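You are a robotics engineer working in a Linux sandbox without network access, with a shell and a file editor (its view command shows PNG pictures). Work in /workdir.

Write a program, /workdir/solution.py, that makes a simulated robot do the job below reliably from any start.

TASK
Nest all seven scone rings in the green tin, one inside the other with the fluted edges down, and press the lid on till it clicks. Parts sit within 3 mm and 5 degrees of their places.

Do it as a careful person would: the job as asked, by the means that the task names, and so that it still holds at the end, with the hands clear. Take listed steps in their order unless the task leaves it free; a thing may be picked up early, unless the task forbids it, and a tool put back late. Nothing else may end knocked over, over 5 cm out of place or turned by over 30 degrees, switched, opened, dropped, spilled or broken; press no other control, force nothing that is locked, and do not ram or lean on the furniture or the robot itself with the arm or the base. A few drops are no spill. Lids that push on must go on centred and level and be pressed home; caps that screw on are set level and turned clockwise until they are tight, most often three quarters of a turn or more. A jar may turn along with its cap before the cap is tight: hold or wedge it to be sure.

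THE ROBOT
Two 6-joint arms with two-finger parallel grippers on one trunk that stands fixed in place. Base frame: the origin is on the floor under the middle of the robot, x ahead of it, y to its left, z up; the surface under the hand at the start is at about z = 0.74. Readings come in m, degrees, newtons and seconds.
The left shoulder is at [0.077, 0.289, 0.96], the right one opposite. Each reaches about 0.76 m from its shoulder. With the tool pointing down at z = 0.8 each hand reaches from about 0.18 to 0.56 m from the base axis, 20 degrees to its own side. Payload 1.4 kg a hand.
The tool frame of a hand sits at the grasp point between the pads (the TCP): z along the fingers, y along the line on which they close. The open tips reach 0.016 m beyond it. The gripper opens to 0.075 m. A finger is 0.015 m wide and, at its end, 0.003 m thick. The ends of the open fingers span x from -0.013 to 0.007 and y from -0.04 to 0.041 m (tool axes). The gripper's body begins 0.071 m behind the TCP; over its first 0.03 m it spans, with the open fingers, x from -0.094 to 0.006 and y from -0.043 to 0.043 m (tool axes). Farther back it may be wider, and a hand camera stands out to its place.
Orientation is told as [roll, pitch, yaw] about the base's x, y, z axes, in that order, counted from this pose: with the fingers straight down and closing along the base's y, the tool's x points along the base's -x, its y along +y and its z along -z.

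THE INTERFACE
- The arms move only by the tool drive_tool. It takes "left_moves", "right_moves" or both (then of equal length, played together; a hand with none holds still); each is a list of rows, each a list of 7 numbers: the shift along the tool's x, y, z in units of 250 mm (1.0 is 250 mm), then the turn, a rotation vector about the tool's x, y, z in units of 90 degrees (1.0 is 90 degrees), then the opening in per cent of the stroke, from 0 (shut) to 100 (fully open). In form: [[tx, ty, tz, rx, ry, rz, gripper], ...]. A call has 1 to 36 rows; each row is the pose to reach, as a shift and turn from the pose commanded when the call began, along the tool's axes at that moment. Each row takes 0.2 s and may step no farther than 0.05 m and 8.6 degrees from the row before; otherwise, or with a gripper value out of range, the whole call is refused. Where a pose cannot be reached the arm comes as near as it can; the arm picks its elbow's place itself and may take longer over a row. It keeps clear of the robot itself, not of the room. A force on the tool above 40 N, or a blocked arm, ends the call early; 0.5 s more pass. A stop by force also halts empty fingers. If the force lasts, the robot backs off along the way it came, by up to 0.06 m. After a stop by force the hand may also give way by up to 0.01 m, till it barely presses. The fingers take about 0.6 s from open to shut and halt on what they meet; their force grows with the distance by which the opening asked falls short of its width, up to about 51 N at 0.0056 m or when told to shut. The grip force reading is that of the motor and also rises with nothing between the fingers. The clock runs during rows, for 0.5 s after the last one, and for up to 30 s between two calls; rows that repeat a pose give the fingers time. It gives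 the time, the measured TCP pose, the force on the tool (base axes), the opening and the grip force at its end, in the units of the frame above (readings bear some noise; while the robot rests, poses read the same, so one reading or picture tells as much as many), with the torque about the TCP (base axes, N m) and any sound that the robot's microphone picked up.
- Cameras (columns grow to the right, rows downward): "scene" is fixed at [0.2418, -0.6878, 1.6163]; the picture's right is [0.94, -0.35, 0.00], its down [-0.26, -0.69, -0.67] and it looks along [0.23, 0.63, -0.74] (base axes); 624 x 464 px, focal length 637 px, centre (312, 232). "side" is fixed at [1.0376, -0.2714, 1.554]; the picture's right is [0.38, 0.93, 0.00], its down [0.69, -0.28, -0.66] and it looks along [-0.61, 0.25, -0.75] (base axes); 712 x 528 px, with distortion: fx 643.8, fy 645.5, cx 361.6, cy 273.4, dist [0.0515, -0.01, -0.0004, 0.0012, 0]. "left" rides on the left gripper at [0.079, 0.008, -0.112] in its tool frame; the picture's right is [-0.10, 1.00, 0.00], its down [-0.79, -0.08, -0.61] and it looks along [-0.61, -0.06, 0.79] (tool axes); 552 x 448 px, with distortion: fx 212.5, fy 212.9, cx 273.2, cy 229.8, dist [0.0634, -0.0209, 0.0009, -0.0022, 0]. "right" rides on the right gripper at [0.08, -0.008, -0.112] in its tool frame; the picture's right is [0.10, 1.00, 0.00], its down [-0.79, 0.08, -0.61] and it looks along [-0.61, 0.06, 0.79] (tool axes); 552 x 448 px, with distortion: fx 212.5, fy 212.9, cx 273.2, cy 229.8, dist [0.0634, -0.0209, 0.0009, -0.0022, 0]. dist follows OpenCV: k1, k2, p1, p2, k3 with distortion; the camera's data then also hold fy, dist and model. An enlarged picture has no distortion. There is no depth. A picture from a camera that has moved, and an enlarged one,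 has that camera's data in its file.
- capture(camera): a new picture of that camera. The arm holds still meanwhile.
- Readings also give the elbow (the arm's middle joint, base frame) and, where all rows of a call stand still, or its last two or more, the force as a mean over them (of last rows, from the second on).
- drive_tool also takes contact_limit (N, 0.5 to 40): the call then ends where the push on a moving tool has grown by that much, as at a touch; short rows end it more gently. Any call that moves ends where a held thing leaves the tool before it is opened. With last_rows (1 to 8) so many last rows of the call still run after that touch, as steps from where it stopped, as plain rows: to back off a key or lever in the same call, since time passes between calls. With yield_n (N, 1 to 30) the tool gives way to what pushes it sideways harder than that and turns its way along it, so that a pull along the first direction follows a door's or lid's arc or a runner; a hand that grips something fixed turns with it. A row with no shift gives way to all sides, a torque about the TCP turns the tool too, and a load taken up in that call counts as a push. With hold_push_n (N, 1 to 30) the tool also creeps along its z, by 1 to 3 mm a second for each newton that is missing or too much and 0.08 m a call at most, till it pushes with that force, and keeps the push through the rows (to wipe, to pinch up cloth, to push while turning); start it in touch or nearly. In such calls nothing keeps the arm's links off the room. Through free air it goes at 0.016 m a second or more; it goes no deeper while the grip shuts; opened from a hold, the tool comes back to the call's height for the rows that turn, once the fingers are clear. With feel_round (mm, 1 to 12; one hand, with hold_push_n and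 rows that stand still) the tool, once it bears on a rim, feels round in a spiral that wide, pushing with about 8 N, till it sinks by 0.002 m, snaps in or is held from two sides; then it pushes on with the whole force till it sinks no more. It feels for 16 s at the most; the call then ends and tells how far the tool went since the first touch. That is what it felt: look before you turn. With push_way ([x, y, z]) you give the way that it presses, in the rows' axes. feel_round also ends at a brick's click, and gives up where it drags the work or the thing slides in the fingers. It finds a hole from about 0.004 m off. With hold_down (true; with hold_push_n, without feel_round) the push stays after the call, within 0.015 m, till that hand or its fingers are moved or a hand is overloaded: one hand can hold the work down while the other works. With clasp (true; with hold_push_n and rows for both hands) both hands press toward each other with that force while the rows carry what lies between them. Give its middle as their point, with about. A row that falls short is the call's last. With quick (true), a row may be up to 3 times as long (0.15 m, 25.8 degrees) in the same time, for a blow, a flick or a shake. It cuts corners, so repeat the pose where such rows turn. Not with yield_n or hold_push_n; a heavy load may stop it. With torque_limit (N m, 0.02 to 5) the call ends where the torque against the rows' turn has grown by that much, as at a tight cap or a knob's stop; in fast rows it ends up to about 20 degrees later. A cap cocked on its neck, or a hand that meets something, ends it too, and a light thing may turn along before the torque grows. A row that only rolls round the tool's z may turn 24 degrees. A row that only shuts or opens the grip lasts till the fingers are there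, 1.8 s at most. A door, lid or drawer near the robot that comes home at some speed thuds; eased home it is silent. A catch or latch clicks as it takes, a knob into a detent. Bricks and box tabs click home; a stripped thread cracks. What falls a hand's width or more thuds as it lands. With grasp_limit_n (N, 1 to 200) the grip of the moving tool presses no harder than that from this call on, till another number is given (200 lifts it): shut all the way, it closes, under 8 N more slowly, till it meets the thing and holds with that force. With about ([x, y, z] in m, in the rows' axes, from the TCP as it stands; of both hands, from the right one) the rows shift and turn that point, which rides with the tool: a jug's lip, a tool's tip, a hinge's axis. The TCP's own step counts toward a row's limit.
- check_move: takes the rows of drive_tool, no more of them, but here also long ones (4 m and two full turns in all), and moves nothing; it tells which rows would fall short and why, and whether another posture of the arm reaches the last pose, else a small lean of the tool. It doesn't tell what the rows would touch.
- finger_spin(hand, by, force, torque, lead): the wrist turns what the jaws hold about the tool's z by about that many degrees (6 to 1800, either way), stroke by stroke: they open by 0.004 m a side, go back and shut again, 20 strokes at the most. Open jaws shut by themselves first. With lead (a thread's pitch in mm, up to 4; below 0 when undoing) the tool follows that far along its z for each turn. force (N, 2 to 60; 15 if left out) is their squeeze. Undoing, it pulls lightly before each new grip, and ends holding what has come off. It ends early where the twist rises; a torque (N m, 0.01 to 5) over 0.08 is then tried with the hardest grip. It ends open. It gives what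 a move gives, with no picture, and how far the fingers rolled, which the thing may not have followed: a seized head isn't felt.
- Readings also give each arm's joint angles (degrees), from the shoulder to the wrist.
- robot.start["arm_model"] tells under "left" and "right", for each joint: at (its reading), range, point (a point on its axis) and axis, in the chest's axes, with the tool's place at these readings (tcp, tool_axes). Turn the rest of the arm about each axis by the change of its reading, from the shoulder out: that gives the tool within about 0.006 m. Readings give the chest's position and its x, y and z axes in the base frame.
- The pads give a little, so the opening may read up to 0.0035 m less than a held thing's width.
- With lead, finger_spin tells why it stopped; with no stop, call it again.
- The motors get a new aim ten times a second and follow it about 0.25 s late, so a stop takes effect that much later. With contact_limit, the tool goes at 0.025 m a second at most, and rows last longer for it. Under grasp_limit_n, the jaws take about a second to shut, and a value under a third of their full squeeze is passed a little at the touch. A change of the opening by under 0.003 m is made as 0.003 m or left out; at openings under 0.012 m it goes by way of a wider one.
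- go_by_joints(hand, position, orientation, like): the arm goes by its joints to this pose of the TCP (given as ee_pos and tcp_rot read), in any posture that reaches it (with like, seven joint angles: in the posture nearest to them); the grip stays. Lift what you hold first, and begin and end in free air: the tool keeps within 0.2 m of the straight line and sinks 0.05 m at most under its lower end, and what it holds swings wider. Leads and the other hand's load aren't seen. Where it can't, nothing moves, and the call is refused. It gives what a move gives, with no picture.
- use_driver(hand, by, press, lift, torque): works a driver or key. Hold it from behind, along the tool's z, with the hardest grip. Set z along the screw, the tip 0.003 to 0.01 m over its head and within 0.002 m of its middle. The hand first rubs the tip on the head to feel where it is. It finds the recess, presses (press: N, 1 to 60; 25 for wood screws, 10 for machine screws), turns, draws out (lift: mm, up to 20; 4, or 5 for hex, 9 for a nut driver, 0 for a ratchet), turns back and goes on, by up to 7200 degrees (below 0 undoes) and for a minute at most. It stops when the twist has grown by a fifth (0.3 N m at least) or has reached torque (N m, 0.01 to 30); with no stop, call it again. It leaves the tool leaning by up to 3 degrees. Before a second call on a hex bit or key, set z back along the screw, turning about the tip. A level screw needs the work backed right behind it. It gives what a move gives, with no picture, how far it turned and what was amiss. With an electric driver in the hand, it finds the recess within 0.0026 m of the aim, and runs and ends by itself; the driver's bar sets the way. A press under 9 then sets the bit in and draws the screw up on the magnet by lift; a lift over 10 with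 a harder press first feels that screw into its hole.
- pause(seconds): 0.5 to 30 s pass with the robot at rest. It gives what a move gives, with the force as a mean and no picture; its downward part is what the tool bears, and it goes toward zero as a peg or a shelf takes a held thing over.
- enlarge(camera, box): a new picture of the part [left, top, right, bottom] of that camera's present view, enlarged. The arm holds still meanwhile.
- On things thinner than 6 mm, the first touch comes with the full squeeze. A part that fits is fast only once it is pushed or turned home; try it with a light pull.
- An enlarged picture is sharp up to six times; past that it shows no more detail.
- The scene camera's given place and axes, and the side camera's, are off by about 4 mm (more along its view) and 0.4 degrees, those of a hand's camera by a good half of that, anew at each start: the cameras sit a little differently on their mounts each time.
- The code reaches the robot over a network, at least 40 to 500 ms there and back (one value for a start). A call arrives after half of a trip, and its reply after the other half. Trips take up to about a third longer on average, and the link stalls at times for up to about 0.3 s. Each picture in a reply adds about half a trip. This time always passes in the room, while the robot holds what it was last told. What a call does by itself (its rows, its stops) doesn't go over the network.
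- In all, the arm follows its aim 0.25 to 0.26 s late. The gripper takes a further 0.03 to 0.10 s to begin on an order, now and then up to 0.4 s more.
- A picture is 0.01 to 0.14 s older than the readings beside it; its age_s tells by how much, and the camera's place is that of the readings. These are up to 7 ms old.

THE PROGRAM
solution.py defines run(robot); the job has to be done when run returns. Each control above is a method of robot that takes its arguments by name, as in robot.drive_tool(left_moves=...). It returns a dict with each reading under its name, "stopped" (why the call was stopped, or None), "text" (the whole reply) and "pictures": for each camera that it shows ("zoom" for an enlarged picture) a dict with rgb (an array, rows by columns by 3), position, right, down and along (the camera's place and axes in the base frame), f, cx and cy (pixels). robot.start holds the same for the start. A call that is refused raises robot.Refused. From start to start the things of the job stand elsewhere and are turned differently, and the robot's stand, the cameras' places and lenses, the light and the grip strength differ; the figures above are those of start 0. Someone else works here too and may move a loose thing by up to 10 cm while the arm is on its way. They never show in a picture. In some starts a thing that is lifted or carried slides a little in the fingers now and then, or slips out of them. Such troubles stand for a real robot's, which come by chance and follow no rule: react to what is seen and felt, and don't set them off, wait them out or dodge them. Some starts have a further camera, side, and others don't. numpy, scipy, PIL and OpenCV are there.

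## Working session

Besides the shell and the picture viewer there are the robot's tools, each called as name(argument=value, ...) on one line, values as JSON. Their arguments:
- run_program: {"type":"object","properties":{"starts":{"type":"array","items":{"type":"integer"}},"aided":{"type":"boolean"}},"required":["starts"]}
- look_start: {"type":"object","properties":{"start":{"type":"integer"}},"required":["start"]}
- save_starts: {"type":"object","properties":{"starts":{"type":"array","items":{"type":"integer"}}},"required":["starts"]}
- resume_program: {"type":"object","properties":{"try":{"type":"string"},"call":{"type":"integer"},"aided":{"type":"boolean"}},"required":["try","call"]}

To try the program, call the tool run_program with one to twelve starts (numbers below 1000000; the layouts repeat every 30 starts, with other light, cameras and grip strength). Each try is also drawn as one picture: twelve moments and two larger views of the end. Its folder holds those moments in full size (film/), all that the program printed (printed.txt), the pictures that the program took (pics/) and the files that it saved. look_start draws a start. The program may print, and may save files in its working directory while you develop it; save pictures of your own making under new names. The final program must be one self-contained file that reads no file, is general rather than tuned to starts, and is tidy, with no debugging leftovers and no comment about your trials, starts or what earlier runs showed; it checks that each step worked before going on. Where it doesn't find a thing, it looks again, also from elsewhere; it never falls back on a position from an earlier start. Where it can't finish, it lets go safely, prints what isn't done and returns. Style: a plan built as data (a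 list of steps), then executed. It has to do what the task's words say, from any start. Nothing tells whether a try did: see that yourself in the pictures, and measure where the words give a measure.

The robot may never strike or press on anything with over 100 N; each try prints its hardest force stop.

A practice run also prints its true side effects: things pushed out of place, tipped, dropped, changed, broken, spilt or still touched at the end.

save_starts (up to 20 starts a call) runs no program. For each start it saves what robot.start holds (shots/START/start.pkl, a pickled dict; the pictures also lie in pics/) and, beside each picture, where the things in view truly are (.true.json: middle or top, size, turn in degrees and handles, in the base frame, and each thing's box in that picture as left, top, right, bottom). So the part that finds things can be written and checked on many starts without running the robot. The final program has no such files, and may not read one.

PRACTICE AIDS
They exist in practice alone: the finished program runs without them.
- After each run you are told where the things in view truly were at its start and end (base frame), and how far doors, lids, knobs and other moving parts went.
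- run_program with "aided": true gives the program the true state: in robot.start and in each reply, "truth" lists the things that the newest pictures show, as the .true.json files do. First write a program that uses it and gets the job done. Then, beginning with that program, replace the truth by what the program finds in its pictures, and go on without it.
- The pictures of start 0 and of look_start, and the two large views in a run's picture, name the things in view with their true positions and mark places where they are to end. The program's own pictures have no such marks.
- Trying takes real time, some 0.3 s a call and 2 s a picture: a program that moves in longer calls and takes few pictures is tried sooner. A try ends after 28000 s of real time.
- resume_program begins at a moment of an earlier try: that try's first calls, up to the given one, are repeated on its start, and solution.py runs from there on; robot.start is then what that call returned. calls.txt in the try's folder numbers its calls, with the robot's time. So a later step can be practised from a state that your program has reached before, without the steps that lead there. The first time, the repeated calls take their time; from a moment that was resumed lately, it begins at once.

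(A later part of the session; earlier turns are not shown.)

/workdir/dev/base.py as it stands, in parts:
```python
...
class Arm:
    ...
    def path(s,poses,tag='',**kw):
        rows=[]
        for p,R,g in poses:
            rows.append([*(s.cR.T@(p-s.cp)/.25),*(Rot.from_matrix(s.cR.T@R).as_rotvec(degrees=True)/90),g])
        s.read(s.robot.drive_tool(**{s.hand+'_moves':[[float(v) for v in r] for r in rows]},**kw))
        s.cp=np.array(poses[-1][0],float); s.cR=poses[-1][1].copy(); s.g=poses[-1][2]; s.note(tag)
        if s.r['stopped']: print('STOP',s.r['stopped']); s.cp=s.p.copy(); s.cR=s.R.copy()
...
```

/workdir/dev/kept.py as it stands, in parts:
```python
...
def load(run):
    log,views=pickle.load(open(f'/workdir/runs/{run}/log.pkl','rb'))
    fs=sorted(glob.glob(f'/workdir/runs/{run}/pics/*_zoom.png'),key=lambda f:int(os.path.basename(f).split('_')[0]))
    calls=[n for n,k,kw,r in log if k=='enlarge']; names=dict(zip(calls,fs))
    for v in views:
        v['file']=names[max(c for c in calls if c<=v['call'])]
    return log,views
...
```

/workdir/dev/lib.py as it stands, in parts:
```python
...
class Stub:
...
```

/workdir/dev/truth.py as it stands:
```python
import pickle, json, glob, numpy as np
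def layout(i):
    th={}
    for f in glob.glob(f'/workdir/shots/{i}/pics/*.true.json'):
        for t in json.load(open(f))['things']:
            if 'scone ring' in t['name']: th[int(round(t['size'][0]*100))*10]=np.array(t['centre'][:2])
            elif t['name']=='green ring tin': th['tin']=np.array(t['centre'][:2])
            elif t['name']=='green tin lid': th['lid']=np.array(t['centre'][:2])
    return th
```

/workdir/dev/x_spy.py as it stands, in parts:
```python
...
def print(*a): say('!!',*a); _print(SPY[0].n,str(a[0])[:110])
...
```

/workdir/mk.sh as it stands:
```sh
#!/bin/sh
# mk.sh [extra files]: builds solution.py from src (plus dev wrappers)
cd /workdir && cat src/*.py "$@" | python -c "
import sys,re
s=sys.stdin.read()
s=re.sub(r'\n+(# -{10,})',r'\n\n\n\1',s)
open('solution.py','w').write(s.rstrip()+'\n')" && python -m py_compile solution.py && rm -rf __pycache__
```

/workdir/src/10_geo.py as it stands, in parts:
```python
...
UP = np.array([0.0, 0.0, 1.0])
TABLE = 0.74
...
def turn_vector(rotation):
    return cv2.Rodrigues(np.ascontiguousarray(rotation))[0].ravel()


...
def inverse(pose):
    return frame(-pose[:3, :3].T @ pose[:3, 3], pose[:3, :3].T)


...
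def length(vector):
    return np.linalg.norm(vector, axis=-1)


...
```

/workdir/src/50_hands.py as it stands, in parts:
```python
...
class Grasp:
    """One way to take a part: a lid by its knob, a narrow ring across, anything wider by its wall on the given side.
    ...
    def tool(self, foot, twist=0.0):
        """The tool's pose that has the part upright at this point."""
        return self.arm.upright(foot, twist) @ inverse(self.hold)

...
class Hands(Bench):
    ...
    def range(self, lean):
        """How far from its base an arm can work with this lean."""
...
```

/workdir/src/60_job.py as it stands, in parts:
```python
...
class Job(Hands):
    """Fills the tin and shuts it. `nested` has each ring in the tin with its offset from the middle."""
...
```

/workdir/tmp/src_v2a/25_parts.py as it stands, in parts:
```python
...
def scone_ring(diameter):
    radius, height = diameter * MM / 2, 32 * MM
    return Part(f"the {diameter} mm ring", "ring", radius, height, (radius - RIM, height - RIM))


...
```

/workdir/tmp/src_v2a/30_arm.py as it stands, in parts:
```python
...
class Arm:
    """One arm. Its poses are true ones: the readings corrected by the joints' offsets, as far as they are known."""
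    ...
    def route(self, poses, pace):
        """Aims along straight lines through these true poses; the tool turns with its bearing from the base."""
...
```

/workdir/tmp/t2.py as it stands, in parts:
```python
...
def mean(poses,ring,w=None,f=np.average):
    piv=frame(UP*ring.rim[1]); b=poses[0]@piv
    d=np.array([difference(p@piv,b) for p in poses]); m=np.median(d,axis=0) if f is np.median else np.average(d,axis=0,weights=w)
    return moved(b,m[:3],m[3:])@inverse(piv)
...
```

```bash
cd /workdir && ls runs | tail -30; ls runs/026_start107; for s in 107 82 68; do echo == $s; grep -n -B14 -A3 '!!' runs/026_start$s/trace.txt | cut -c1-190 | head -70; done
```

```text
023_start60
023_start67
023_start70
023_start73
023_start74
023_start77
024_start64
024_start65
024_start68
024_start69
025_start68
025_start72
025_start79
025_start80
025_start88
025_start93
025_start94
025_start96
026_start107
026_start65
026_start68
026_start72
026_start76
026_start78
026_start80
026_start81
026_start82
026_start83
026_start84
026_start94
calls.txt
film
film.png
log.pkl
pics
printed.txt
solution.py
steers.pkl
trace.txt
== 107
24- 58   sight glance 30 sup 0.64 d [-6.8  2.5  5.5] z 5.5 tilt [ 0.8 -0.1] vs true [-6.4 -3.4]
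25- 58   learn left [ 0.4 -0.1  0.8 -0.6  0.1 -0.6]
26- 60   sight glance 70 sup 0.62 d [-1.9 -1.1  3.2] z 3.2 tilt [-0.3  0.5] vs true [-3.7 -6.7]
27- 60   learn left [ 0.4  0.3  0.3 -0.2  0.2 -0.7]
28- 60 calibrated left [-1.3 -0.1  4.2]
29- 62   sight glance 40 sup 0.63 d [3.2 1.3 0.7] z 0.7 tilt [0.3 0.1] vs true [-0.8 -1.7]
30- 62   learn left [ 0.5  0.1  0.5 -0.3  0.3 -0.7]
31- 64   sight glance 80 sup 0.62 d [ 6.2  3.3 -0.3] z -0.3 tilt [-0.5  0.1] vs true [ 0.2 -1.7]
32- 64   learn left [ 0.6  0.1  0.5 -0.1  0.3 -0.7]
33- 66   sight glance 60 sup 0.63 d [ 1.   1.1 -0.4] z -0.4 tilt [ 0.3 -0.4] vs true [-2.  -1.9]
34- 66   learn left [ 0.6  0.1  0.4 -0.   0.2 -0.7]
35- 68   sight glance lid sup 0.46 d [ 5.1  6.1 -1.4] z -1.4 tilt [-0.1 -0.7] vs true [-0.9 -0.4]
36- 68   learn left [ 0.7  0.   0.4  0.1  0.2 -0.4]
37- 71   sight follow tin sup 0.06 d [ 7.  -6.8  7.1] z 7.1 tilt [-0.1 -0. ] vs true [ 61.9 -22.7]
38: 71 !! Could not stand the tin within easy reach: the tin is no longer where it was.
39- 73   sight glance tin sup 0.06 d [3.  0.6 3.7] z 3.7 tilt [0.5 0.1] vs true [ 57.9 -15.4]
40- 80   sight glance tin sup 0.44 d [-0.4 -0.7  3.3] z 3.3 tilt [0.4 0.3] vs true [-0.6 -2.6]
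41- 80   learn right [-1.  -2.3  2.6 -2.  -2.4  0.6]
--
288-435   tin sup 0.46 z 5.8 mid [-1.  -0.1 15.7] err [ 0.6  1.3 -0.3] tilt [-1.5 -0.5] 1 F [1.6 0.4 0.3]
289-436     cross left tin 0.53 held 0.53 by [-0.4 -0.   0.3] err [0.2 1.3 0.1]
290-438   tin sup 0.46 z 6.1 mid [-1.3 -0.9 14.7] err [0.3 0.4 0.7] tilt [ 0.2 -0.6] 1 F [-3.9 -2.8 -0.6]
291-439     cross left tin 0.53 held 0.55 by [ 0.2  0.  -0.2] err [0.5 0.4 0.5]
292-441   tin sup 0.46 z 6.1 mid [ 0.1  1.4 16.2] err [0.8 0.9 0.2] tilt [-0.2  0. ] 2 F [-2.2 -1.5 -0.5]
293-442     cross left tin 0.53 held 0.46 by [-0.1 -0.   0.1] err [0.7 0.9 0.3]
294-444   tin sup 0.46 z 6.1 mid [-1.3  1.1 15.3] err [0.8 1.1 1.3] tilt [0.8 0.3] 2 F [ 1.6  1.6 -0.4]
295-445     cross left tin 0.53 held 0.56 by [ 0.3  0.  -0.3] err [1.1 1.2 1. ]
296-447   tin sup 0.46 z 6.0 mid [-2.2 -0.1 13.6] err [0.3 0.9 1.6] tilt [-0.3 -0.6] 2 F [ 2.   1.7 -0.9]
297-448     cross left tin 0.53 held 0.61 by [ 0. -0. -0.] err [0.3 0.9 1.6]
298-450   tin sup 0.46 z 6.0 mid [-1.8 -1.3 15.3] err [0.2 0.9 1.3] tilt [0.2 1. ] 2 F [-1.6 -1.5 -0.7]
299-451     cross left tin 0.53 held 0.54 by [ 0.1 -0.  -0.1] err [0.3 0.9 1.2]
300-453   tin sup 0.46 z 5.9 mid [ 0.9  0.4 16.8] err [0.7 0.4 0.8] tilt [-0.9  0.3] 2 F [-1.9 -0.8  0.4]
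301-454     cross left tin 0.53 held 0.44 by [ 0.6  0.  -0.6] err [1.2 0.4 0.2]
302:454 !! Could not nest the 40 mm ring: the right hand does not settle where it should.
303-462 put down 40 [480.  10.]
304-465   sight view_tin tin sup 0.41 d [-0.2  0.4  5.3] z 5.3 tilt [0.6 0.2] vs true [ 2.  -2.9]
305-465   tin sup 0.42 90(0.80) 80(0.80) 70(0.80) 60(0.80) 50(0.73) 40(0.09)
--
491-678   tin sup 0.36 z 6.1 mid [-2.1  0.3 42.1] err [ 0.2  0.3 -2.4] tilt [-0.2  0.1] 1 F [-2.  -1.  -1.6]
492-679     cross left tin 0.57 held 0.45 by [0. 0. 0.] err [ 0.2  0.3 -2.4]
493-681   tin sup 0.35 z 6.3 mid [-1.8  0.2 42.3] err [-0.5  0.7 -2.2] tilt [-0.8  0.3] 1 F [-2.1 -0.8 -0.8]
494-682     cross left tin 0.57 held 0.48 by [0. 0. 0.] err [-0.5  0.7 -2.2]
495-684   tin sup 0.30 z 6.4 mid [-2.2 -0.3 41.5] err [-0.9  0.2 -3. ] tilt [-0.   0.5] 2 F [-2.3 -0.8  0.3]
496-685     cross left tin 0.57 held 0.45 by [0. 0. 0.] err [-0.9  0.2 -3. ]
497-687   tin sup 0.30 z 6.5 mid [-2.4  0.7 41.5] err [-1.5  0.3 -3. ] tilt [-0.4 -0. ] 2 F [-1.9  0.3 -0.6]
498-688     cross left tin 0.57 held 0.41 by [0. 0. 0.] err [-1.5  0.3 -3. ]
499-690   tin sup 0.29 z 7.2 mid [-1.3 -0.1 40.5] err [-0.4 -0.6 -4. ] tilt [-0.1  0.1] 3 F [-2.2 -1.9 -1.4]
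500-691     cross left tin 0.57 held 0.32 by [0. 0. 0.] err [-0.4 -0.6 -4. ]
501-693   press 5 miss [-1.9  1.3 -1.8] [-0.1  0.2  0.1] F [9.  0.7 4. ] None
502-694   press 10 miss [-3.1 -0.5 -3.6] [ 0.   0.6 -0.1] F [0.8 0.6 7.6] None
503-695   press 15 miss [-3.8  0.  -4.1] [-0.1  1.   0.1] F [-1.1  0.4 14. ] None
504-696   press 20 miss [-5.2  0.4 -5.5] [-0.1  1.8  0.1] F [-1.7 -0.6 16.8] snap
505:701 !! All seven rings are nested in the tin and the lid has clicked on.
== 82
370-512   tin sup 0.48 z 1.8 mid [-2.3  0.2 42.5] err [-0.4  0.7 -1. ] tilt [-0.2  0.2] 0 F [ 1.2 -0.4  0.4]
371-513     cross right tin 0.59 held 0.33 by [ 0.1 -0.  -0.1] err [-0.3  0.7 -1.1]
372-515   tin sup 0.49 z 2.0 mid [-2.2  0.2 42.3] err [-0.2  0.8 -1.2] tilt [-0.2  0.2] 0 F [-0.8  0.5 -1.2]
373-516     cross right tin 0.59 held 0.34 by [-0.1  0.   0.1] err [-0.3  0.8 -1.1]
374-518   tin sup 0.48 z 2.1 mid [-2.2  0.3 42.2] err [-0.2  0.8 -1.3] tilt [-0.2  0.3] 0 F [ 0.4 -0.2 -0.4]
375-519     cross right tin 0.58 held 0.35 by [-0.1  0.   0.1] err [-0.3  0.8 -1.2]
376-521   tin sup 0.49 z 1.9 mid [-1.6  1.1 44. ] err [-0.3  0.4 -0.5] tilt [-0.1 -0. ] 1 F [-1.4  0.3 -0.4]
377-522     cross right tin 0.59 held 0.40 by [-0.2  0.   0.1] err [-0.5  0.4 -0.4]
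378-524   tin sup 0.46 z 1.8 mid [-1.9  0.1 43.1] err [ 0.1  0.7 -0.4] tilt [-0.2  0.4] 0 F [-1.3  0.3 -0.3]
379-525     cross right tin 0.58 held 0.36 by [ 0.2 -0.  -0.1] err [ 0.2  0.6 -0.5]
380-527   tin sup 0.49 z 2.0 mid [-1.8  0.6 42.8] err [-0.5 -0.1 -0.7] tilt [-0.4  0.2] 0 F [-0.3  0.8 -0.4]
381-528     cross right tin 0.58 held 0.36 by [-0.1  0.   0.1] err [-0.6 -0.1 -0.6]
382-530   tin sup 0.49 z 2.1 mid [-1.7  0.5 42.7] err [-0.4 -0.2 -0.8] tilt [-0.4  0.2] 1 F [-1.4  0.8 -0.7]
383-531     cross right tin 0.58 held 0.36 by [-0.1  0.   0.1] err [-0.8  0.8 -0.7]
384:531 !! Could not press the lid on: the left hand does not settle where it should.
385-539 put down lid [350. 120.]
386-542   sight glance lid sup 0.51 d [-0.3  1.2 -1.9] z -1.9 tilt [0.3 0.4] vs true [-11.3  -4.8]
387-542   learn left [ 1.5 -1.2  1.7 -0.2  0.5  0.5]
--
408-574     cross right tin 0.59 held 0.36 by [-0.  0.  0.] err [ 0.2  0.9 -0.5]
409-576   tin sup 0.48 z 1.9 mid [-1.8  0.9 42.9] err [ 0.4  0.5 -0.6] tilt [ 0.4 -0.1] 1 F [-1.2  1.  -1.5]
410-577     cross right tin 0.59 held 0.36 by [-0.2  0.   0.2] err [ 0.2  0.5 -0.5]
411-579   tin sup 0.48 z 2.0 mid [ 0.9  0.6 44.5] err [-0.3  1.4 -0. ] tilt [-0.3  0.1] 0 F [ 7.3 -2.  -0.8]
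412-580     cross right tin 0.58 held 0.43 by [ 0.4 -0.  -0.3] err [ 0.   1.3 -0.4]
413-582   tin sup 0.43 z 2.1 mid [-2.7 -0.3 41.5] err [ 0.2  0.5 -1. ] tilt [0.4 0.2] 1 F [-2.4  1.  -0.7]
414-583     cross right tin 0.59 held 0.34 by [-0.3  0.   0.2] err [-0.   0.5 -0.7]
415-585   tin sup 0.47 z 2.0 mid [-1.  -0.2 43.6] err [ 0.   0.1 -0.9] tilt [0.2 0.3] 1 F [-2.5  0.8 -0.9]
416-586     cross right tin 0.58 held 0.37 by [-0.  0.  0.] err [-0.   0.1 -0.9]
417-588   press 5 miss [-1.6 -1.1 -0.6] [-0.4  0.  -0. ] F [0.1 1.  5.8] None
418-589   press 10 miss [-2.  -1.1 -1.3] [-0.3  0.1  0.1] F [ 1.9  0.5 10.3] None
419-590   press 15 miss [-2.7 -1.2 -2.1] [-0.3  0.3  0. ] F [ 1.6  0.9 14.2] None
420-591   press 20 miss [-3.6 -1.7 -3.3] [-0.4  0.6  0. ] F [ 0.5  1.1 21.3] None
421-592   press 25 miss [-7.5 -0.7 -6. ] [-0.3  1.6  0.1] F [-1.8  0.3 22.6] snap
422:597 !! All seven rings are nested in the tin and the lid has clicked on.
== 68
25- 51   learn left [-0.8 -1.7  0.8 -2.3 -0.6 -2. ]
26- 53   sight glance lid sup 0.43 d [ 4.8 -8.   0.6] z 0.6 tilt [0.9 0.9] vs true [ 4.3 -8. ]
27- 53   learn left [-0.7 -1.8  1.  -2.5 -0.5 -1.9]
28- 62   sight glance 60 sup 0.55 d [ -2.  -17.5  -0.1] z -0.1 tilt [1.3 1.9] vs true [ -0.5 -15.5]
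29- 62   learn right [-0.1  0.4 -0.4 -2.  -0.9  0.3]
30- 64   sight glance 50 sup 0.69 d [-1.1 -2.7 -2.5] z -2.5 tilt [1.2 0.2] vs true [2.  2.3]
31- 64   learn right [ 0.1  0.2 -0.3 -2.2 -0.7 -0. ]
32- 66   sight glance 30 sup 0.61 d [  5.1  14.4 -10.6] z -10.6 tilt [-1.3 -2.5] vs true [12.6 19.2]
33- 66   learn right [-0.1 -0.3  0.1 -2.  -0.9 -0.3]
34- 68   sight glance 70 sup 0.65 d [-0.5  0.8 -1.1] z -1.1 tilt [ 0.7 -0. ] vs true [3.2 5.2]
35- 68   learn right [-0.1 -0.5  0.4 -2.2 -0.8 -0.4]
36- 68 calibrated right [ 2.1  0.7 -4.2]
37- 71   sight follow tin sup 0.61 d [10.4  2.8  7.4] z 7.4 tilt [0.8 0.3] vs true [-0.3  8.9]
38- 73   sight follow tin sup 0.09 d [14.9 -6.6 -1.4] z 6.0 tilt [ 0.1 -0. ] vs true [-23.3  10.3]
39: 73 !! Could not stand the tin within easy reach: the tin is no longer where it was.
40- 76   sight glance tin sup 0.15 d [ 37.4 -15.8 -15.2] z -15.2 tilt [-2.1  0.9] vs true [-0.9  1.1]
41- 83   sight glance tin sup 0.61 d [-3.1  0.9  5.9] z 5.9 tilt [0.9 0.4] vs true [7.6 2.9]
42- 83   learn left [-0.7 -1.7  0.9 -2.5 -0.5 -2. ]
--
77-162   sight view_tin tin sup 0.40 d [-5.8  2.6 -0.6] z -0.6 tilt [ 0.6 -0. ] vs true [0.7 6.7]
78-162     cross right tin 0.45 held 0.49 by [-0.4  0.2  0.4] err [ 0.8  0.3 -0.1]
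79-164   tin sup 0.59 z 4.4 mid [-3.3 -2.6 49.4] err [ 1.3  0.4 -0.6] tilt [-0.2 -0.1] 1 F [-2.6 -1.1 -0.1]
80-165     cross right tin 0.45 held 0.51 by [-0.7  0.3  0.6] err [0.6 0.7 0.1]
81-167   tin sup 0.59 z 4.3 mid [-1.8 -1.9 49.6] err [ 1.7 -1.  -0.4] tilt [-0.2 -0.2] 1 F [-8.5 -2.2 -0.4]
82-168     cross right tin 0.45 held 0.51 by [-0.9  0.5  0.9] err [ 0.8 -0.6  0.5]
83-170   tin sup 0.59 z 4.9 mid [-2.8 -0.6 43.3] err [0.9 0.3 0.3] tilt [ 0.3 -0.2] 1 F [-2.9  0.1  0.7]
84-171     cross right tin 0.44 held 0.57 by [ 0. -0. -0.] err [0.9 0.2 0.3]
85-173   tin sup 0.60 z 5.1 mid [-0.4 -0.4 43.7] err [ 1.3  0.4 -0.3] tilt [-0.1 -0.3] 0 F [-0.1  0.3 -0.7]
86-174     cross right tin 0.44 held 0.57 by [-0.3  0.2  0.3] err [0.9 0.6 0.1]
87-176   tin sup 0.58 z 5.4 mid [-1.9  0.2 39.2] err [ 0.7  1.  -0.8] tilt [0.9 0.3] 1 F [2.4 0.5 2.8]
88-177     cross right tin 0.45 held 0.58 by [ 0. -0. -0.] err [ 0.7  1.  -0.8]
89-179   tin sup 0.58 z 5.3 mid [-2.1  0.6 39.5] err [ 0.6  1.5 -0.5] tilt [1.  0.4] 1 F [2.3 0.7 2.6]
90-180     cross right tin 0.46 held 0.59 by [ 0.3 -0.1 -0.3] err [ 0.9  1.3 -0.7]
91:180 !! Could not nest the 90 mm ring: something is in the left hand's way.
92-188 put down 90 [580. 420.]
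93-191   sight view_tin tin sup 0.17 d [ 23.   -1.3 -14. ] z -14.0 tilt [-0.1  0.1] vs true [29.7  3.1]
94-191   tin sup 0.16 90(0.18)
--
668-777   nudged 30 True 90:[-1.4 -0.6]/[-2. -1.] 80:[-1.6 -0. ]/[-2.  0.] 70:[-1.5 -0.4]/[-2. -1.] 60:[-1.8 -0.4]/[-2. -1.] 50:[-0.6 -1. ]/[-1. -1.] 40:[-1.2 -1.6]/[-1. -2.] 30:[-2.6 -1.2]/
669-779   sight view_tin tin sup 0.58 d [0.8 1.  3.6] z 3.6 tilt [1.2 0.4] vs true [9.2 5.6]
670-779   tin sup 0.58 90(0.80) 80(0.80) 70(0.80) 60(0.81) 50(0.80) 40(0.80) 30(0.75)
671-779   nudged 30 True 90:[-1.4 -0.6]/[-2. -1.] 80:[-1.6  0. ]/[-2.  0.] 70:[-1.5 -0.4]/[-2. -1.] 60:[-1.8 -0.3]/[-2. -1.] 50:[-0.6 -1. ]/[-1. -1.] 40:[-1.1 -1.6]/[-1. -2.] 30:[-1.7 -0.8]/
672-781   sight view_tin tin sup 0.58 d [0.7 1.2 3.7] z 3.7 tilt [1.2 0.4] vs true [9.2 5.8]
673-781   tin sup 0.58 90(0.80) 80(0.80) 70(0.80) 60(0.81) 50(0.80) 40(0.80) 30(0.75)
674-781   nudged 30 True 90:[-1.4 -0.6]/[-2. -1.] 80:[-1.6 -0. ]/[-2.  0.] 70:[-1.5 -0.4]/[-2. -1.] 60:[-1.8 -0.3]/[-2. -1.] 50:[-0.5 -1. ]/[-1. -1.] 40:[-1.1 -1.7]/[-1. -2.] 30:[-1.5 -0.9]/
675-783   sight view_tin tin sup 0.58 d [0.8 1.4 4. ] z 4.0 tilt [1.2 0.4] vs true [9.2 5.9]
676-783   tin sup 0.58 90(0.79) 80(0.80) 70(0.80) 60(0.81) 50(0.81) 40(0.81) 30(0.78)
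677-783   nudged 30 True 90:[-1.4 -0.6]/[-2. -1.] 80:[-1.6  0. ]/[-2.  0.] 70:[-1.5 -0.4]/[-2. -1.] 60:[-1.8 -0.3]/[-2. -1.] 50:[-0.6 -1. ]/[-1. -1.] 40:[-1.1 -1.7]/[-1. -2.] 30:[ 0.  -0.6]/
678-786   sight view_tin tin sup 0.58 d [-0.1 -0.7  3.7] z 3.7 tilt [1.2 0.4] vs true [8.3 3.9]
679-786   tin sup 0.58 90(0.80) 80(0.81) 70(0.82) 60(0.82) 50(0.82) 40(0.80) 30(0.75)
680-786   nudged 30 True 90:[-1.4 -0.6]/[-2. -1.] 80:[-1.5 -0. ]/[-2.  0.] 70:[-1.4 -0.4]/[-2. -1.] 60:[-1.7 -0.3]/[-2. -1.] 50:[-0.5 -1. ]/[-1. -1.] 40:[-1.1 -1.6]/[-1. -2.] 30:[-3.4 -1.6]/
681-786 NUDGED 30 [-3.4 -1.6] [-4. -2.]
682:786 !! Could not centre the 30 mm ring: the 30 mm ring stays 3.7 mm off the middle.
683-789   sight view_tin tin sup 0.57 d [-1.   1.   3.7] z 3.7 tilt [1.3 0.5] vs true [7.4 5.6]
684-789   tin sup 0.57 90(0.81) 80(0.81) 70(0.80) 60(0.81) 50(0.81) 40(0.80) 30(0.74)
685-789   nudged 30 True 90:[-1.3 -0.5]/[-2. -1.] 80:[-1.4  0.1]/[-2.  0.] 70:[-1.3 -0.3]/[-2. -1.] 60:[-1.6 -0.2]/[-2. -1.] 50:[-0.3 -0.9]/[-1. -1.] 40:[-0.9 -1.6]/[-1. -2.] 30:[-3.4 -1.6]/
--
775-870   tin sup 0.58 z 3.7 mid [-3.  -0.9 49.2] err [ 0.7  1.1 -1.3] tilt [0.3 0.1] 1 F [ 1.5 -0.5  0. ]
776-871     cross right tin 0.47 held 0.36 by [-0.2  0.   0.2] err [ 0.5  1.1 -1.1]
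777-873   tin sup 0.58 z 3.4 mid [-1.2 -1.2 50.2] err [ 1.6  0.9 -0.3] tilt [-0.1  0. ] 1 F [ 1.  -0.4 -1.5]
778-874     cross right tin 0.47 held 0.36 by [-0.1  0.   0.1] err [ 1.5  0.9 -0.2]
779-876   tin sup 0.56 z 4.4 mid [-1.6 -0.5 40.8] err [ 1.2  1.5 -0.7] tilt [0.2 0. ] 1 F [ 7.3  0.3 -0.1]
780-877     cross right tin 0.50 held 0.27 by [-0.2  0.   0.2] err [ 1.   1.5 -0.6]
781-879   tin sup 0.55 z 4.4 mid [-2.9  0.2 42.6] err [ 0.9  1.2 -0.9] tilt [ 0.6 -0.2] 0 F [-2.1  0.1 -0.2]
782-880     cross right tin 0.50 held 0.28 by [ 0.  0. -0.] err [ 0.9  1.2 -0.9]
783-882   tin sup 0.58 z 4.1 mid [-0.  -0.1 44.1] err [ 0.7  1.  -0.4] tilt [ 0.1 -0.2] 1 F [2.1 1.1 0.1]
784-883     cross right tin 0.51 held 0.31 by [ 0.2 -0.  -0.2] err [ 1.   1.  -0.6]
785-885   press 5 miss [-0.3  0.8 -0.5] [ 0.2 -0.2  0.2] F [ 1.2 -0.9  3.7] None
786-886   press 10 miss [-1.4  1.4 -1. ] [0.1 0.1 0.2] F [-6.  -0.8  9.5] None
787-887   press 15 miss [-2.1 -0.5 -1.3] [ 0.2  0.3 -0. ] F [ 0.1  0.2 13.1] None
```

```bash
cd /workdir && cat dev/lib.py dev/kept.py dev/land.py dev/show.py dev/crop.py; cat tmp/reach.py tmp/lay2.py
```

```text
import glob,sys,pickle,json,os
for f in sorted(glob.glob('/workdir/src/[1-8]*.py')): exec(compile(open(f).read(),f,'exec'))
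np.set_printoptions(precision=1,suppress=True,linewidth=200)
sys.path.insert(0,'/workdir/dev')
from truth import layout
class Stub:
    class Refused(Exception): pass
    def __init__(s,i): s.start=pickle.load(open(f'/workdir/shots/{i}/start.pkl','rb'))
def others(i):
    th={}
    for f in glob.glob(f'/workdir/shots/{i}/pics/*.true.json'):
        for t in json.load(open(f))['things']:
            if 'scone ring' not in t['name'] and 'green' not in t['name']: th[t['name']]=t
    return th
import pickle,glob,os,json,numpy as np
from PIL import Image
def load(run):
    log,views=pickle.load(open(f'/workdir/runs/{run}/log.pkl','rb'))
    fs=sorted(glob.glob(f'/workdir/runs/{run}/pics/*_zoom.png'),key=lambda f:int(os.path.basename(f).split('_')[0]))
    calls=[n for n,k,kw,r in log if k=='enlarge']; names=dict(zip(calls,fs))
    for v in views:
        v['file']=names[max(c for c in calls if c<=v['call'])]
    return log,views
def pic(v):
    return dict(v['meta'],rgb=np.array(Image.open(v['file']).convert('RGB')))
import sys; sys.path.insert(0,'dev')
from lib import *
rows=[]
for run in sorted(sum([glob.glob(f'runs/{a}*') for a in sys.argv[1].split(',')],[])):
    log,views=pickle.load(open(f'{run}/log.pkl','rb')); last=None
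    for v in views:
        if v['tag']=='tin' and 'mid' in v: last=v
        elif v['tag']=='tin' and v['who']=='seated' and last and v['call']-last['call']<6 and last['held'] in v['inside']:
            k=last['held']; off,sup=v['inside'][k]; Z=last['Z']; t=(np.array(v['truth'][k]['centre'])-v['truth']['tin']['centre'])@Z*1000
            rows.append((k,*last['mid'],*(np.r_[off,0]@Z*1000)[:2],*t[:2],*last['err'][:2],sup)); 
            if len(sys.argv)>2 or length(t[:2])>2.1: print(run[5:],v['call'],k,'mid',last['mid'],'err',last['err'],'landed',(np.r_[off,0]@Z*1000)[:2],'true',t[:2],'sup %.2f'%sup)
            last=None
R=np.array(rows); np.set_printoptions(precision=2)
for nm,s in(('wall',R[:,0]>60),('60,50',(R[:,0]<=60)&(R[:,0]>40)),('40,30',R[:,0]<=40)):
    r=R[s]; print(nm,len(r),'landed',r[:,4:6].mean(0),r[:,4:6].std(0),'shift',(r[:,4:6]-r[:,1:3]).mean(0),(r[:,4:6]-r[:,1:3]).std(0),'err',r[:,8:10].mean(0),r[:,8:10].std(0),'seat est-true',(r[:,4:6]-r[:,6:8]).mean(0),(r[:,4:6]-r[:,6:8]).std(0))
"""show.py run out cols width  tag:call ...  draws kept views with the fit"""
exec(open('/workdir/dev/lib.py').read())
from kept import *
def part_of(k):
    if k=='tin': return Part("the tin", "tin", 51 * MM, 40 * MM, (49.8 * MM, 39.8 * MM))
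    if k=='lid': return Part("the lid", "lid", 55 * MM, 33 * MM, (54.5 * MM, 10.5 * MM))
    return scone_ring(k)
def draw(v,w):
    V=View(pic(v),v['pose'],v['tool']); im=V.picture['rgb'][...,::-1].copy()
    if 'found' in v:
        p=part_of(v['k'])
        for kind,pts in p.edges(apply(inverse(v['found']),V.pose[:3,3])):
            for x in V.project(apply(v['found'],pts))[::2]: cv2.circle(im,tuple(x.round().astype(int).tolist()),1,(0,0,255),-1)
    im=cv2.resize(im,(w,w*448//552),interpolation=cv2.INTER_AREA); cv2.putText(im,'%s %d %s'%(v['run'],v['call'],v.get('k','')),(4,14),0,.5,(0,255,255),1)
    return im
if __name__=='__main__':
    out,cols,w=sys.argv[1],int(sys.argv[2]),int(sys.argv[3]); ims=[]
    for a in sys.argv[4:]:
        run,calls=a.split(':'); log,views=load(run)
        for c in calls.split(','):
            v=[v for v in views if v['call']<=int(c)][-1]; v['run']=run[-2:]; ims.append(draw(v,w))
    ims+=[ims[0]*0]*(-len(ims)%cols)
    cv2.imwrite(out,np.vstack([np.hstack(ims[i:i+cols]) for i in range(0,len(ims),cols)]))
"""crop.py out cols run:calls  crops round the tin's middle"""
exec(open('/workdir/dev/lib.py').read())
from kept import *
out,cols=sys.argv[1],int(sys.argv[2]); ims=[]
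for a in sys.argv[3:]:
    run,calls=a.split(':'); log,views=load(run)
    for c in calls.split(','):
        v=[v for v in views if v['call']<=int(c) and v['tag']=='tin'][-1]; V=View(pic(v),v['pose'],v['tool']); im=V.picture['rgb'][...,::-1].copy()
        g=apply(v['tool'],finger_corners(0,1,[0,.007])); 
        for x in V.project(g): cv2.circle(im,tuple(x.round().astype(int).tolist()),2,(0,0,255),-1)
        m=V.project(apply(v['found'],np.array([[0,0,.036]])))[0]; h=.034*V.picture['f']/V.depth(v['found'][:3,3])
        im=cv2.warpAffine(im,np.float32([[150/h,0,150-m[0]*150/h],[0,150/h,150-m[1]*150/h]]),(300,300)); cv2.putText(im,run[-2:]+' '+c,(4,14),0,.5,(0,255,255),1); ims.append(im)
ims+=[ims[0]*0]*(-len(ims)%cols)
cv2.imwrite(out,np.vstack([np.hstack(ims[i:i+cols]) for i in range(0,len(ims),cols)]))
import pickle,sys,re,numpy as np
np.set_printoptions(precision=3,suppress=True,linewidth=200)
for run in sys.argv[1:]:
    log,_=pickle.load(open(f'runs/{run}/log.pkl','rb')); last={}; k0=0
    for n,k,kw,r in log:
        if k=='drive_tool':
            h=list(kw)[0].split('_')[0]
            if 'out of reach' in r['text'] and k0<2: k0+=1; print(run,n,len(kw[h+'_moves']),'from',last.get(h),'to',r[h+'_ee_pos'],r[h+'_tcp_rot'],r[h+'_joint angles'],[l[:330] for l in r['text'].split('\n') if 'out of reach' in l])
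            last[h]=r[h+'_ee_pos'],r[h+'_tcp_rot']
import sys; sys.path.insert(0,'dev')
from lib import *
for i in range(30):
    j=Job(Stub(i)); L=layout(i)
    for p in j.standing:
        v=L[p.kind if p.kind!='ring' else round(p.radius*2000)]; p.place=np.array(v['centre'] if isinstance(v,dict) else v)[:2]; j.bare.append(p.place)
    spots=j.free_spots(j.tin); arm=j.nearest_arm(j.tin.place); a0=j.awkwardness(j.tin.place); t0=j.tin.place; out=''
    if a0>=j.awkwardness(spots).min()+3:
        j.tin.place=j.best_spot(arm,j.tin,max(j.lean(arm,j.tin,t0),30*DEG),j.awkwardness); out='-> %s aw %.1f room %.0f'%((j.tin.place*1000).round(),j.awkwardness(j.tin.place),j.room(j.tin,j.tin.place)*1000)
    print(i,(t0*1000).round(),'aw %.1f best %.1f'%(a0,j.awkwardness(spots).min()),out,'reach',[round(float(length(j.tin.place-a.base)),2) for a in j.arms])
print((j.ranges*1000).round())
```

```bash
cd /workdir && cat > tmp/st1.py <<'E'
import pickle,glob,numpy as np
np.set_printoptions(precision=2,suppress=True,linewidth=200)
DEG=np.pi/180
S=pickle.load(open('runs/026_start82/steers.pkl','rb'))
for s in S:
    if 500<s['call']<532: print(s['call'],s['r'].round(3),'want',s['want'],'miss',s['miss'],'dq',s['dq']/DEG,'e',s['e']/DEG)
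print()
S=pickle.load(open('runs/026_start107/steers.pkl','rb'))
for s in S:
    if 425<s['call']<455: print(s['call'],s['r'].round(3),'want',s['want'],'miss',s['miss'],'dq',s['dq']/DEG,'e',s['e']/DEG)
rows=[]
for f in glob.glob('runs/02[56]*/steers.pkl'):
    S=[s for s in pickle.load(open(f,'rb')) if s['who']=='close_in']
    for a,b in zip(S,S[1:]):
        if b['call']-a['call']<=4 and a['arm']==b['arm']:
            rows.append((b['held'] or 0,b['r'],a['miss'],b['miss'],b['want'],f))
for nm,sel in (('empty',lambda r:r[0]==0),('ring',lambda r:r[0] not in(0,'lid','tin')),('lid',lambda r:r[0]=='lid')):
  for nm2,sel2 in (('small',lambda r:np.linalg.norm(r[4])<4),('big',lambda r:np.linalg.norm(r[4])>=4)):
    R=[r for r in rows if sel(r) and sel2(r)]; A=np.array([r[2] for r in R]); B=np.array([r[3] for r in R]); W=np.array([r[4] for r in R])
    print(nm,nm2,len(R),'mean',B.mean(0),'sd',B.std(0),'corr prev',[np.corrcoef(A[:,i],B[:,i])[0,1].round(2) for i in range(3)],'want mean',W.mean(0))
E
python tmp/st1.py
```

```text
502 0.436 want [  1.75  -0.4  -12.12] miss [-2.34 -0.35 -2.43] dq [ 0.3  1.5  1.2 -2.4  0.4  0. ] e [ 0.07  0.19 -0.07 -0.29  0.14 -0.02]
505 0.435 want [2.11 0.11 2.81] miss [-2.47  0.01 -2.32] dq [ 0.   0.  -0.1  0.3  0.   0. ] e [ 0.02  0.03 -0.75  0.48  0.11  0.02]
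508 0.436 want [2.65 0.13 2.75] miss [-2.    0.23 -1.66] dq [-0.1  0.  -0.3  0.2  0.   0. ] e [ 0.05 -0.02 -0.48  0.22  0.1  -0.05]
511 0.435 want [ 1.81  0.04 -5.44] miss [-2.24  0.64 -1.35] dq [-0.1  0.   1.9 -2.7 -0.1  0. ] e [ 0.09  0.02 -0.18 -0.21  0.04 -0.01]
514 0.435 want [ 2.26 -0.18  1.6 ] miss [-2.19  0.31 -1.6 ] dq [0.  0.  0.  0.1 0.  0. ] e [ 0.02 -0.02 -0.52  0.19 -0.15  0.01]
517 0.435 want [ 2.26 -0.22  1.68] miss [-2.26  0.22 -1.68] dq [0. 0. 0. 0. 0. 0.] e [-0.   -0.   -0.57  0.27 -0.18 -0.  ]
520 0.435 want [ 2.31 -0.28  1.73] miss [-1.69  0.34 -0.25] dq [ 0.1  0.  -0.4  0.4  0.4  0. ] e [ 0.11 -0.04 -0.11 -0.24  0.02 -0.06]
523 0.436 want [ 1.75 -1.1  -0.08] miss [-1.9   0.01 -1.01] dq [ 0.   0.   0.2 -0.3 -0.4  0. ] e [ 0.03 -0.01 -0.11 -0.31 -0.15  0.02]
526 0.435 want [ 1.74 -0.06  1.07] miss [-1.51  0.19 -0.96] dq [ 0.1  0.   0.  -0.1  0.4  0.1] e [ 0.18  0.05 -0.49  0.11  0.25 -0.01]
529 0.436 want [ 1.89 -0.59  1.12] miss [-1.85  0.41 -1.12] dq [ 0.1  0.   0.   0.   0.  -0.1] e [ 0.23 -0.01 -0.42 -0.05  0.26 -0.02]

428 0.468 want [ 1.3   0.03 -9.13] miss [-0.9   0.53 -0.4 ] dq [ 0.1  1.   0.4 -1.3  0.1  0.1] e [-0.11  0.49 -0.2  -0.07 -0.12 -0.01]
431 0.468 want [ 0.45 -1.38 -9.07] miss [-0.38 -0.42  0.56] dq [-0.2  0.6  1.1 -1.6 -0.1 -0.1] e [-0.08  0.47  0.12 -0.29 -0.01  0.05]
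434 0.468 want [ 0.77  0.18 -6.34] miss [-0.86  0.64  0.35] dq [ 0.1  0.   1.4 -1.9  0.   0. ] e [-0.1   0.09  0.09 -0.34 -0.15  0.  ]
437 0.469 want [ 1.07 -0.14 -0.3 ] miss [-0.47  0.23 -0.97] dq [ 0.2  1.9 -3.2  2.8  0.4 -0.1] e [ 0.17  0.36 -0.4   0.42  0.35  0.02]
440 0.469 want [0.88 0.66 1.29] miss [0.17 1.12 0.24] dq [ 0.5  0.  -0.5  0.3  0.8 -0.1] e [-0.01  0.01 -0.14  0.18  0.17  0.16]
443 0.469 want [-0.26 -1.64 -0.3 ] miss [-0.7  -0.31 -0.69] dq [-0.3  0.   0.4 -0.2 -0.1  0. ] e [-0.1   0.04 -0.14  0.09  0.17  0.03]
446 0.469 want [ 0.75 -1.35  0.84] miss [-1.97  0.23 -2.72] dq [-0.1 -0.7  1.8 -1.6 -0.1  0. ] e [-0.2  -0.53 -0.16 -0.08 -0.23 -0.03]
449 0.469 want [ 1.95 -0.12  2.56] miss [-0.95  0.73 -0.95] dq [ 0.4  0.  -0.5  0.4  0.9  0.4] e [ 0.05 -0.15 -0.14  0.09  0.16  0.17]
452 0.469 want [1.44 1.13 0.98] miss [ 0.66 -0.82  0.58] dq [-0.3  0.  -0.4  0.1 -0.7  0. ] e [-0.11  0.09 -0.2   0.15 -0.33  0.15]
empty small 238 mean [-0.5   0.11  0.06] sd [0.95 0.57 1.21] corr prev [np.float64(0.39), np.float64(0.13), np.float64(0.18)] want mean [ 0.65 -0.08 -1.6 ]
empty big 590 mean [-0.3   0.11  0.37] sd [0.89 0.61 1.31] corr prev [np.float64(0.38), np.float64(0.17), np.float64(0.32)] want mean [  0.31  -0.09 -13.27]
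ring small 333 mean [-0.67  0.2  -0.3 ] sd [0.85 0.61 0.8 ] corr prev [np.float64(0.25), np.float64(0.43), np.float64(0.34)] want mean [ 1.14 -0.22  0.36]
ring big 469 mean [-0.73  0.13 -0.09] sd [0.82 0.52 1.4 ] corr prev [np.float64(0.33), np.float64(0.28), np.float64(0.44)] want mean [ 0.57 -0.12 -7.45]
lid small 51 mean [-1.43  0.17 -0.76] sd [0.86 0.57 0.88] corr prev [np.float64(0.15), np.float64(0.31), np.float64(0.41)] want mean [ 1.91 -0.11  1.07]
lid big 29 mean [-1.73  0.08 -1.05] sd [0.69 0.48 0.74] corr prev [np.float64(0.26), np.float64(0.1), np.float64(0.3)] want mean [ 1.7  -0.11 -8.88]
```

```bash
cd /workdir && python tmp/reach.py 026_start72 025_start72; grep -n '!!' runs/026_start72/trace.txt | cut -c1-160; python - <<'E'
import pickle,numpy as np
log,_=pickle.load(open('runs/026_start72/log.pkl','rb'))
k0=0
for n,k,kw,r in log:
    if k=='drive_tool' and 'left_moves' in kw and np.hypot(r['left_ee_pos'][0]-.203,r['left_ee_pos'][1]-.425)<.05 and k0<14:
        k0+=1; print(n,len(kw['left_moves']),r['left_ee_pos'],r['left_tcp_rot'],r['left_joint angles'],r['left_elbow'],'OUT' if 'out of reach' in r['text'] else '')
        if 'out of reach' in r['text'] and k0<3: print(r['text'])
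E
python tmp/lay2.py | tail -1
```

```text
026_start72 339 13 from ([0.4214, 0.3606, 0.8246], [0.7, -10.8, 7.5]) to [0.2016, 0.418, 0.8495] [2.3, -10.5, 76.2] [-40.5, -10.9, 0.0, 144.3, 39.4, 98.0, 35.4] ["left hand out of reach, approached as far as the arm can: row 11 (row 11: the arm would meet the robot's body; short by 0.008 m and 3.0 degrees)"]
026_start72 344 8 from ([0.233, 0.4605, 0.927], [0.6, 3.4, 40.5]) to [0.2042, 0.4239, 0.8685] [3.2, -7.0, 69.3] [-41.5, -8.4, 0.0, 137.7, 46.0, 96.1, 27.8] ["left hand out of reach, approached as far as the arm can: row 5 (row 5: the arm would meet the robot's body; short by 0.005 m and 2.0 degrees)"]
247:339 !! Could not nest the 40 mm ring: the left arm stopped short (out of reach).
253:344 !! Could not nest the 40 mm ring: the left arm stopped short (out of reach).
259:349 !! Could not nest the 40 mm ring: the left arm stopped short (out of reach).
265:354 !! Could not nest the 40 mm ring: the left arm stopped short (out of reach).
271:359 !! Could not nest the 40 mm ring: the left arm stopped short (out of reach).
277:364 !! Could not nest the 40 mm ring: the left arm stopped short (out of reach).
278:365 !! Not done: nest the 40 mm ring; centre the 40 mm ring; nest the 30 mm ring; centre the 30 mm ring; press the lid on; take the hands clear.
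339 13 [0.2016, 0.418, 0.8495] [2.3, -10.5, 76.2] [-40.5, -10.9, 0.0, 144.3, 39.4, 98.0, 35.4] [0.0371, 0.2809, 1.2191] OUT
clock: 422.4
left_ee_pos: [0.2016, 0.418, 0.8495]
left_tcp_rot: [2.3, -10.5, 76.2]
left_ft_force: [2.4, 0.7, 0.5]
left_wrist_torque: [0.0, -0.04, 0.0]
left_finger_gap: 0.0512
left_grip_force: 0.1
left_joint angles: [-40.5, -10.9, 0.0, 144.3, 39.4, 98.0, 35.4]
left_elbow: [0.0371, 0.2809, 1.2191]
left hand out of reach, approached as far as the arm can: row 11 (row 11: the arm would meet the robot's body; short by 0.008 m and 3.0 degrees)
right_ee_pos: [0.2312, -0.3957, 0.963]
right_tcp_rot: [1.4, 0.7, -31.8]
right_ft_force: [-1.4, 0.0, -1.3]
right_wrist_torque: [-0.06, -0.01, -0.01]
right_finger_gap: 0.0
right_grip_force: 44.6
right_joint angles: [-30.7, -6.2, 0.0, 114.4, 72.4, 88.6, 1.2]
right_elbow: [0.0532, -0.2959, 1.2221]
left joints allow a turn about the tool's z of: [30.0, -20.0]
chest position: [0.0001, -0.0001, 0.96]
chest axes: [[1.0, 0.0, 0.0], [0.0, 1.0, 0.0], [0.0, 0.0, 1.0]]
342 9 [0.233, 0.4605, 0.927] [0.6, 3.4, 40.5] [-42.1, 6.2, 0.0, 110.9, 66.3, 90.7, -1.6] [0.096, 0.333, 1.2222] 
344 8 [0.2042, 0.4239, 0.8685] [3.2, -7.0, 69.3] [-41.5, -8.4, 0.0, 137.7, 46.0, 96.1, 27.8] [0.0459, 0.2881, 1.2208] OUT
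347 8 [0.2395, 0.4515, 0.9272] [0.9, 2.9, 38.3] [-39.3, 5.5, 0.0, 111.5, 65.9, 90.9, -1.0] [0.0951, 0.3289, 1.223] 
349 8 [0.2055, 0.4205, 0.8657] [3.0, -7.3, 69.3] [-40.6, -8.7, 0.0, 138.7, 45.1, 96.1, 28.6] [0.0449, 0.2869, 1.221] OUT
352 8 [0.2403, 0.4521, 0.9276] [1.0, 2.5, 38.4] [-39.2, 5.3, 0.0, 111.5, 65.6, 91.1, -0.8] [0.095, 0.3281, 1.2231] 
354 8 [0.2058, 0.4205, 0.8645] [2.8, -7.9, 70.8] [-40.6, -9.2, 0.0, 139.2, 44.5, 96.4, 30.0] [0.0429, 0.2861, 1.221] OUT
357 8 [0.2383, 0.4538, 0.9282] [1.0, 2.9, 38.4] [-39.8, 5.6, 0.0, 111.2, 66.1, 91.1, -1.4] [0.095, 0.3291, 1.2231] 
359 8 [0.2044, 0.4221, 0.8665] [2.9, -7.9, 69.5] [-40.9, -9.4, 0.0, 139.0, 44.9, 96.3, 28.5] [0.043, 0.2851, 1.2198] OUT
362 8 [0.2413, 0.4527, 0.9283] [1.0, 2.7, 38.7] [-39.3, 5.7, 0.0, 111.0, 66.0, 91.0, -0.6] [0.0959, 0.329, 1.223] 
364 8 [0.2062, 0.4201, 0.8652] [3.0, -7.7, 70.3] [-40.3, -8.9, 0.0, 138.9, 44.9, 96.5, 30.0] [0.044, 0.286, 1.2209] OUT
[516. 525. 533. 542. 551. 560. 568. 577. 586. 595. 604. 612. 621. 630. 637. 646. 655. 662. 670. 677.]
```

```bash
cd /workdir && ls runs/026_start72/film | head -20; python - <<'E'
import sys; sys.path.insert(0,'dev')
from lib import *
for i in range(30):
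    j=Job(Stub(i)); L=layout(i); out=[]
    for k,v in L.items():
        c=np.array(v['centre'] if isinstance(v,dict) else v)[:2]; r=min(length(c-a.base) for a in j.arms)
        if r<.25 or c[0]<.26: out.append('%s(%.3f,%.3f) r%.3f'%(k,*c,r))
    if out: print(i,out,[ (a.base*1000).round() for a in j.arms])
print(j.arms[0].limits/DEG)
E
```

```text
00_0s.png
01_41s.png
02_61s.png
03_85s.png
04_114s.png
05_136s.png
06_172s.png
07_205s.png
08_260s.png
09_325s.png
10_385s.png
11_468s.png
2 ['40(0.240,-0.094) r0.274'] [array([ 60., 300.]), array([  60., -300.])]
3 ['50(0.244,-0.193) r0.213'] [array([ 60., 300.]), array([  60., -300.])]
4 ['60(0.231,0.330) r0.174'] [array([ 60., 300.]), array([  60., -300.])]
8 ['60(0.274,0.268) r0.216'] [array([ 60., 300.]), array([  60., -300.])]
9 ['70(0.245,-0.066) r0.298'] [array([ 60., 300.]), array([  60., -300.])]
12 ['40(0.203,0.425) r0.190', '60(0.239,0.239) r0.189'] [array([ 60., 300.]), array([  60., -300.])]
26 ['50(0.253,-0.127) r0.259'] [array([ 60., 300.]), array([  60., -300.])]
[[-148.  173.]
 [ -88.  118.]
 [   2.  175.]
 [ -88.   88.]
 [   2.  178.]
 [-118.  118.]]
```

```bash
cd /workdir && cat > dev/x_check.py <<'E'


def run(robot):
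    import time
    arm=Arm(robot,'left'); job=Job(robot)
    def check(poses):
        aims=arm.route(poses,0.04)
        steps=[inverse(arm.aim)@a for a in aims][-36:]
        rows=[[*s[:3,3]/.25,*turn_vector(s[:3,:3])/(90*DEG),70] for s in steps]
        r=robot.check_move(left_moves=np.array(rows).tolist()); return r,len(rows)
    out=open('out.txt','w'); first=True
    for place,d in (((.203,.425),40),((.239,.239),60),((.231,.33),60),((.195,.40),40),((.21,.3),50)):
        for lean in (0,6,12):
            line=[]
            for tw in range(-100,120,20):
                g=Grasp(arm,scone_ring(d),lean*DEG,1); foot=np.r_[place,TABLE]
                r,n=check([g.tool(foot+UP*z,tw*DEG) for z in (.07,.03,0)])
                if first: print({k:v for k,v in r.items()}); first=False
                cam=(g.tool(foot,tw*DEG)@arm.mount)[:3,3]
                out.write('%s lean %d tw %d n %d camx %.3f camr %.3f: %s\n'%(place,lean,tw,n,cam[0],length(cam[:2]-arm.base),r['text'].replace('\n',' | ')[:420]))
    out.close()
E
./mk.sh dev/x_check.py
```

```text
(no output)
```

run_program(starts=[72])

```text
start 72: the program ran to its end; ended at 42 s after 165 calls; force stops 0; side effects: none; picture: runs/027_start72/film.png
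truly, at the start (base frame, m): green ring tin middle [0.432, 0.346, 0.76], turned 36.0 degrees; fluted scone ring middle [0.489, 0.055, 0.756], turned -13.0 degrees; fluted scone ring middle [0.203, 0.425, 0.756], turned 168.0 degrees; fluted scone ring middle [0.576, 0.045, 0.756], turned 70.0 degrees; fluted scone ring middle [0.239, 0.239, 0.756], turned -166.0 degrees; fluted scone ring middle [0.486, 0.219, 0.756], turned -28.0 degrees; fluted scone ring middle [0.342, 0.168, 0.756], turned -146.0 degrees; fluted scone ring middle [0.664, 0.153, 0.756], turned -167.0 degrees; green tin lid middle [0.316, 0.49, 0.757], turned -107.0 degrees; leaflet middle [0.63, 0.452, 0.873], turned -43.0 degrees
truly, at the end (base frame, m): green ring tin middle [0.432, 0.346, 0.76], turned 36.0 degrees; fluted scone ring middle [0.489, 0.055, 0.756], turned -13.0 degrees; fluted scone ring middle [0.203, 0.425, 0.756], turned 168.0 degrees; fluted scone ring middle [0.576, 0.045, 0.756], turned 70.0 degrees; fluted scone ring middle [0.239, 0.239, 0.756], turned -166.0 degrees; fluted scone ring middle [0.486, 0.219, 0.756], turned -28.0 degrees; fluted scone ring middle [0.342, 0.168, 0.756], turned -146.0 degrees; fluted scone ring middle [0.664, 0.153, 0.756], turned -167.0 degrees; green tin lid middle [0.316, 0.49, 0.757], turned -107.0 degrees; leaflet middle [0.63, 0.452, 0.873], turned -43.0 degrees
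{'stopped': None, 'text': "left hand would fall short: row 9, 10, 11 (row 9: the arm would meet the robot's body; short by 0.004 m and 1.0 degrees; no clear posture reaches the last pose from here; it does with the tool turned by [-16.0, 26.0, 0.0] degrees about the base axes)", 'left hand would fall short': "row 9, 10, 11 (row 9: the arm would meet the robot's body; short by 0.004 m and 1.0 degrees; no clear posture reaches the last pose from here; it does with the tool turned by [-16.0, 26.0, 0.0] degrees about the base axes)", 'pictures': {}}
```

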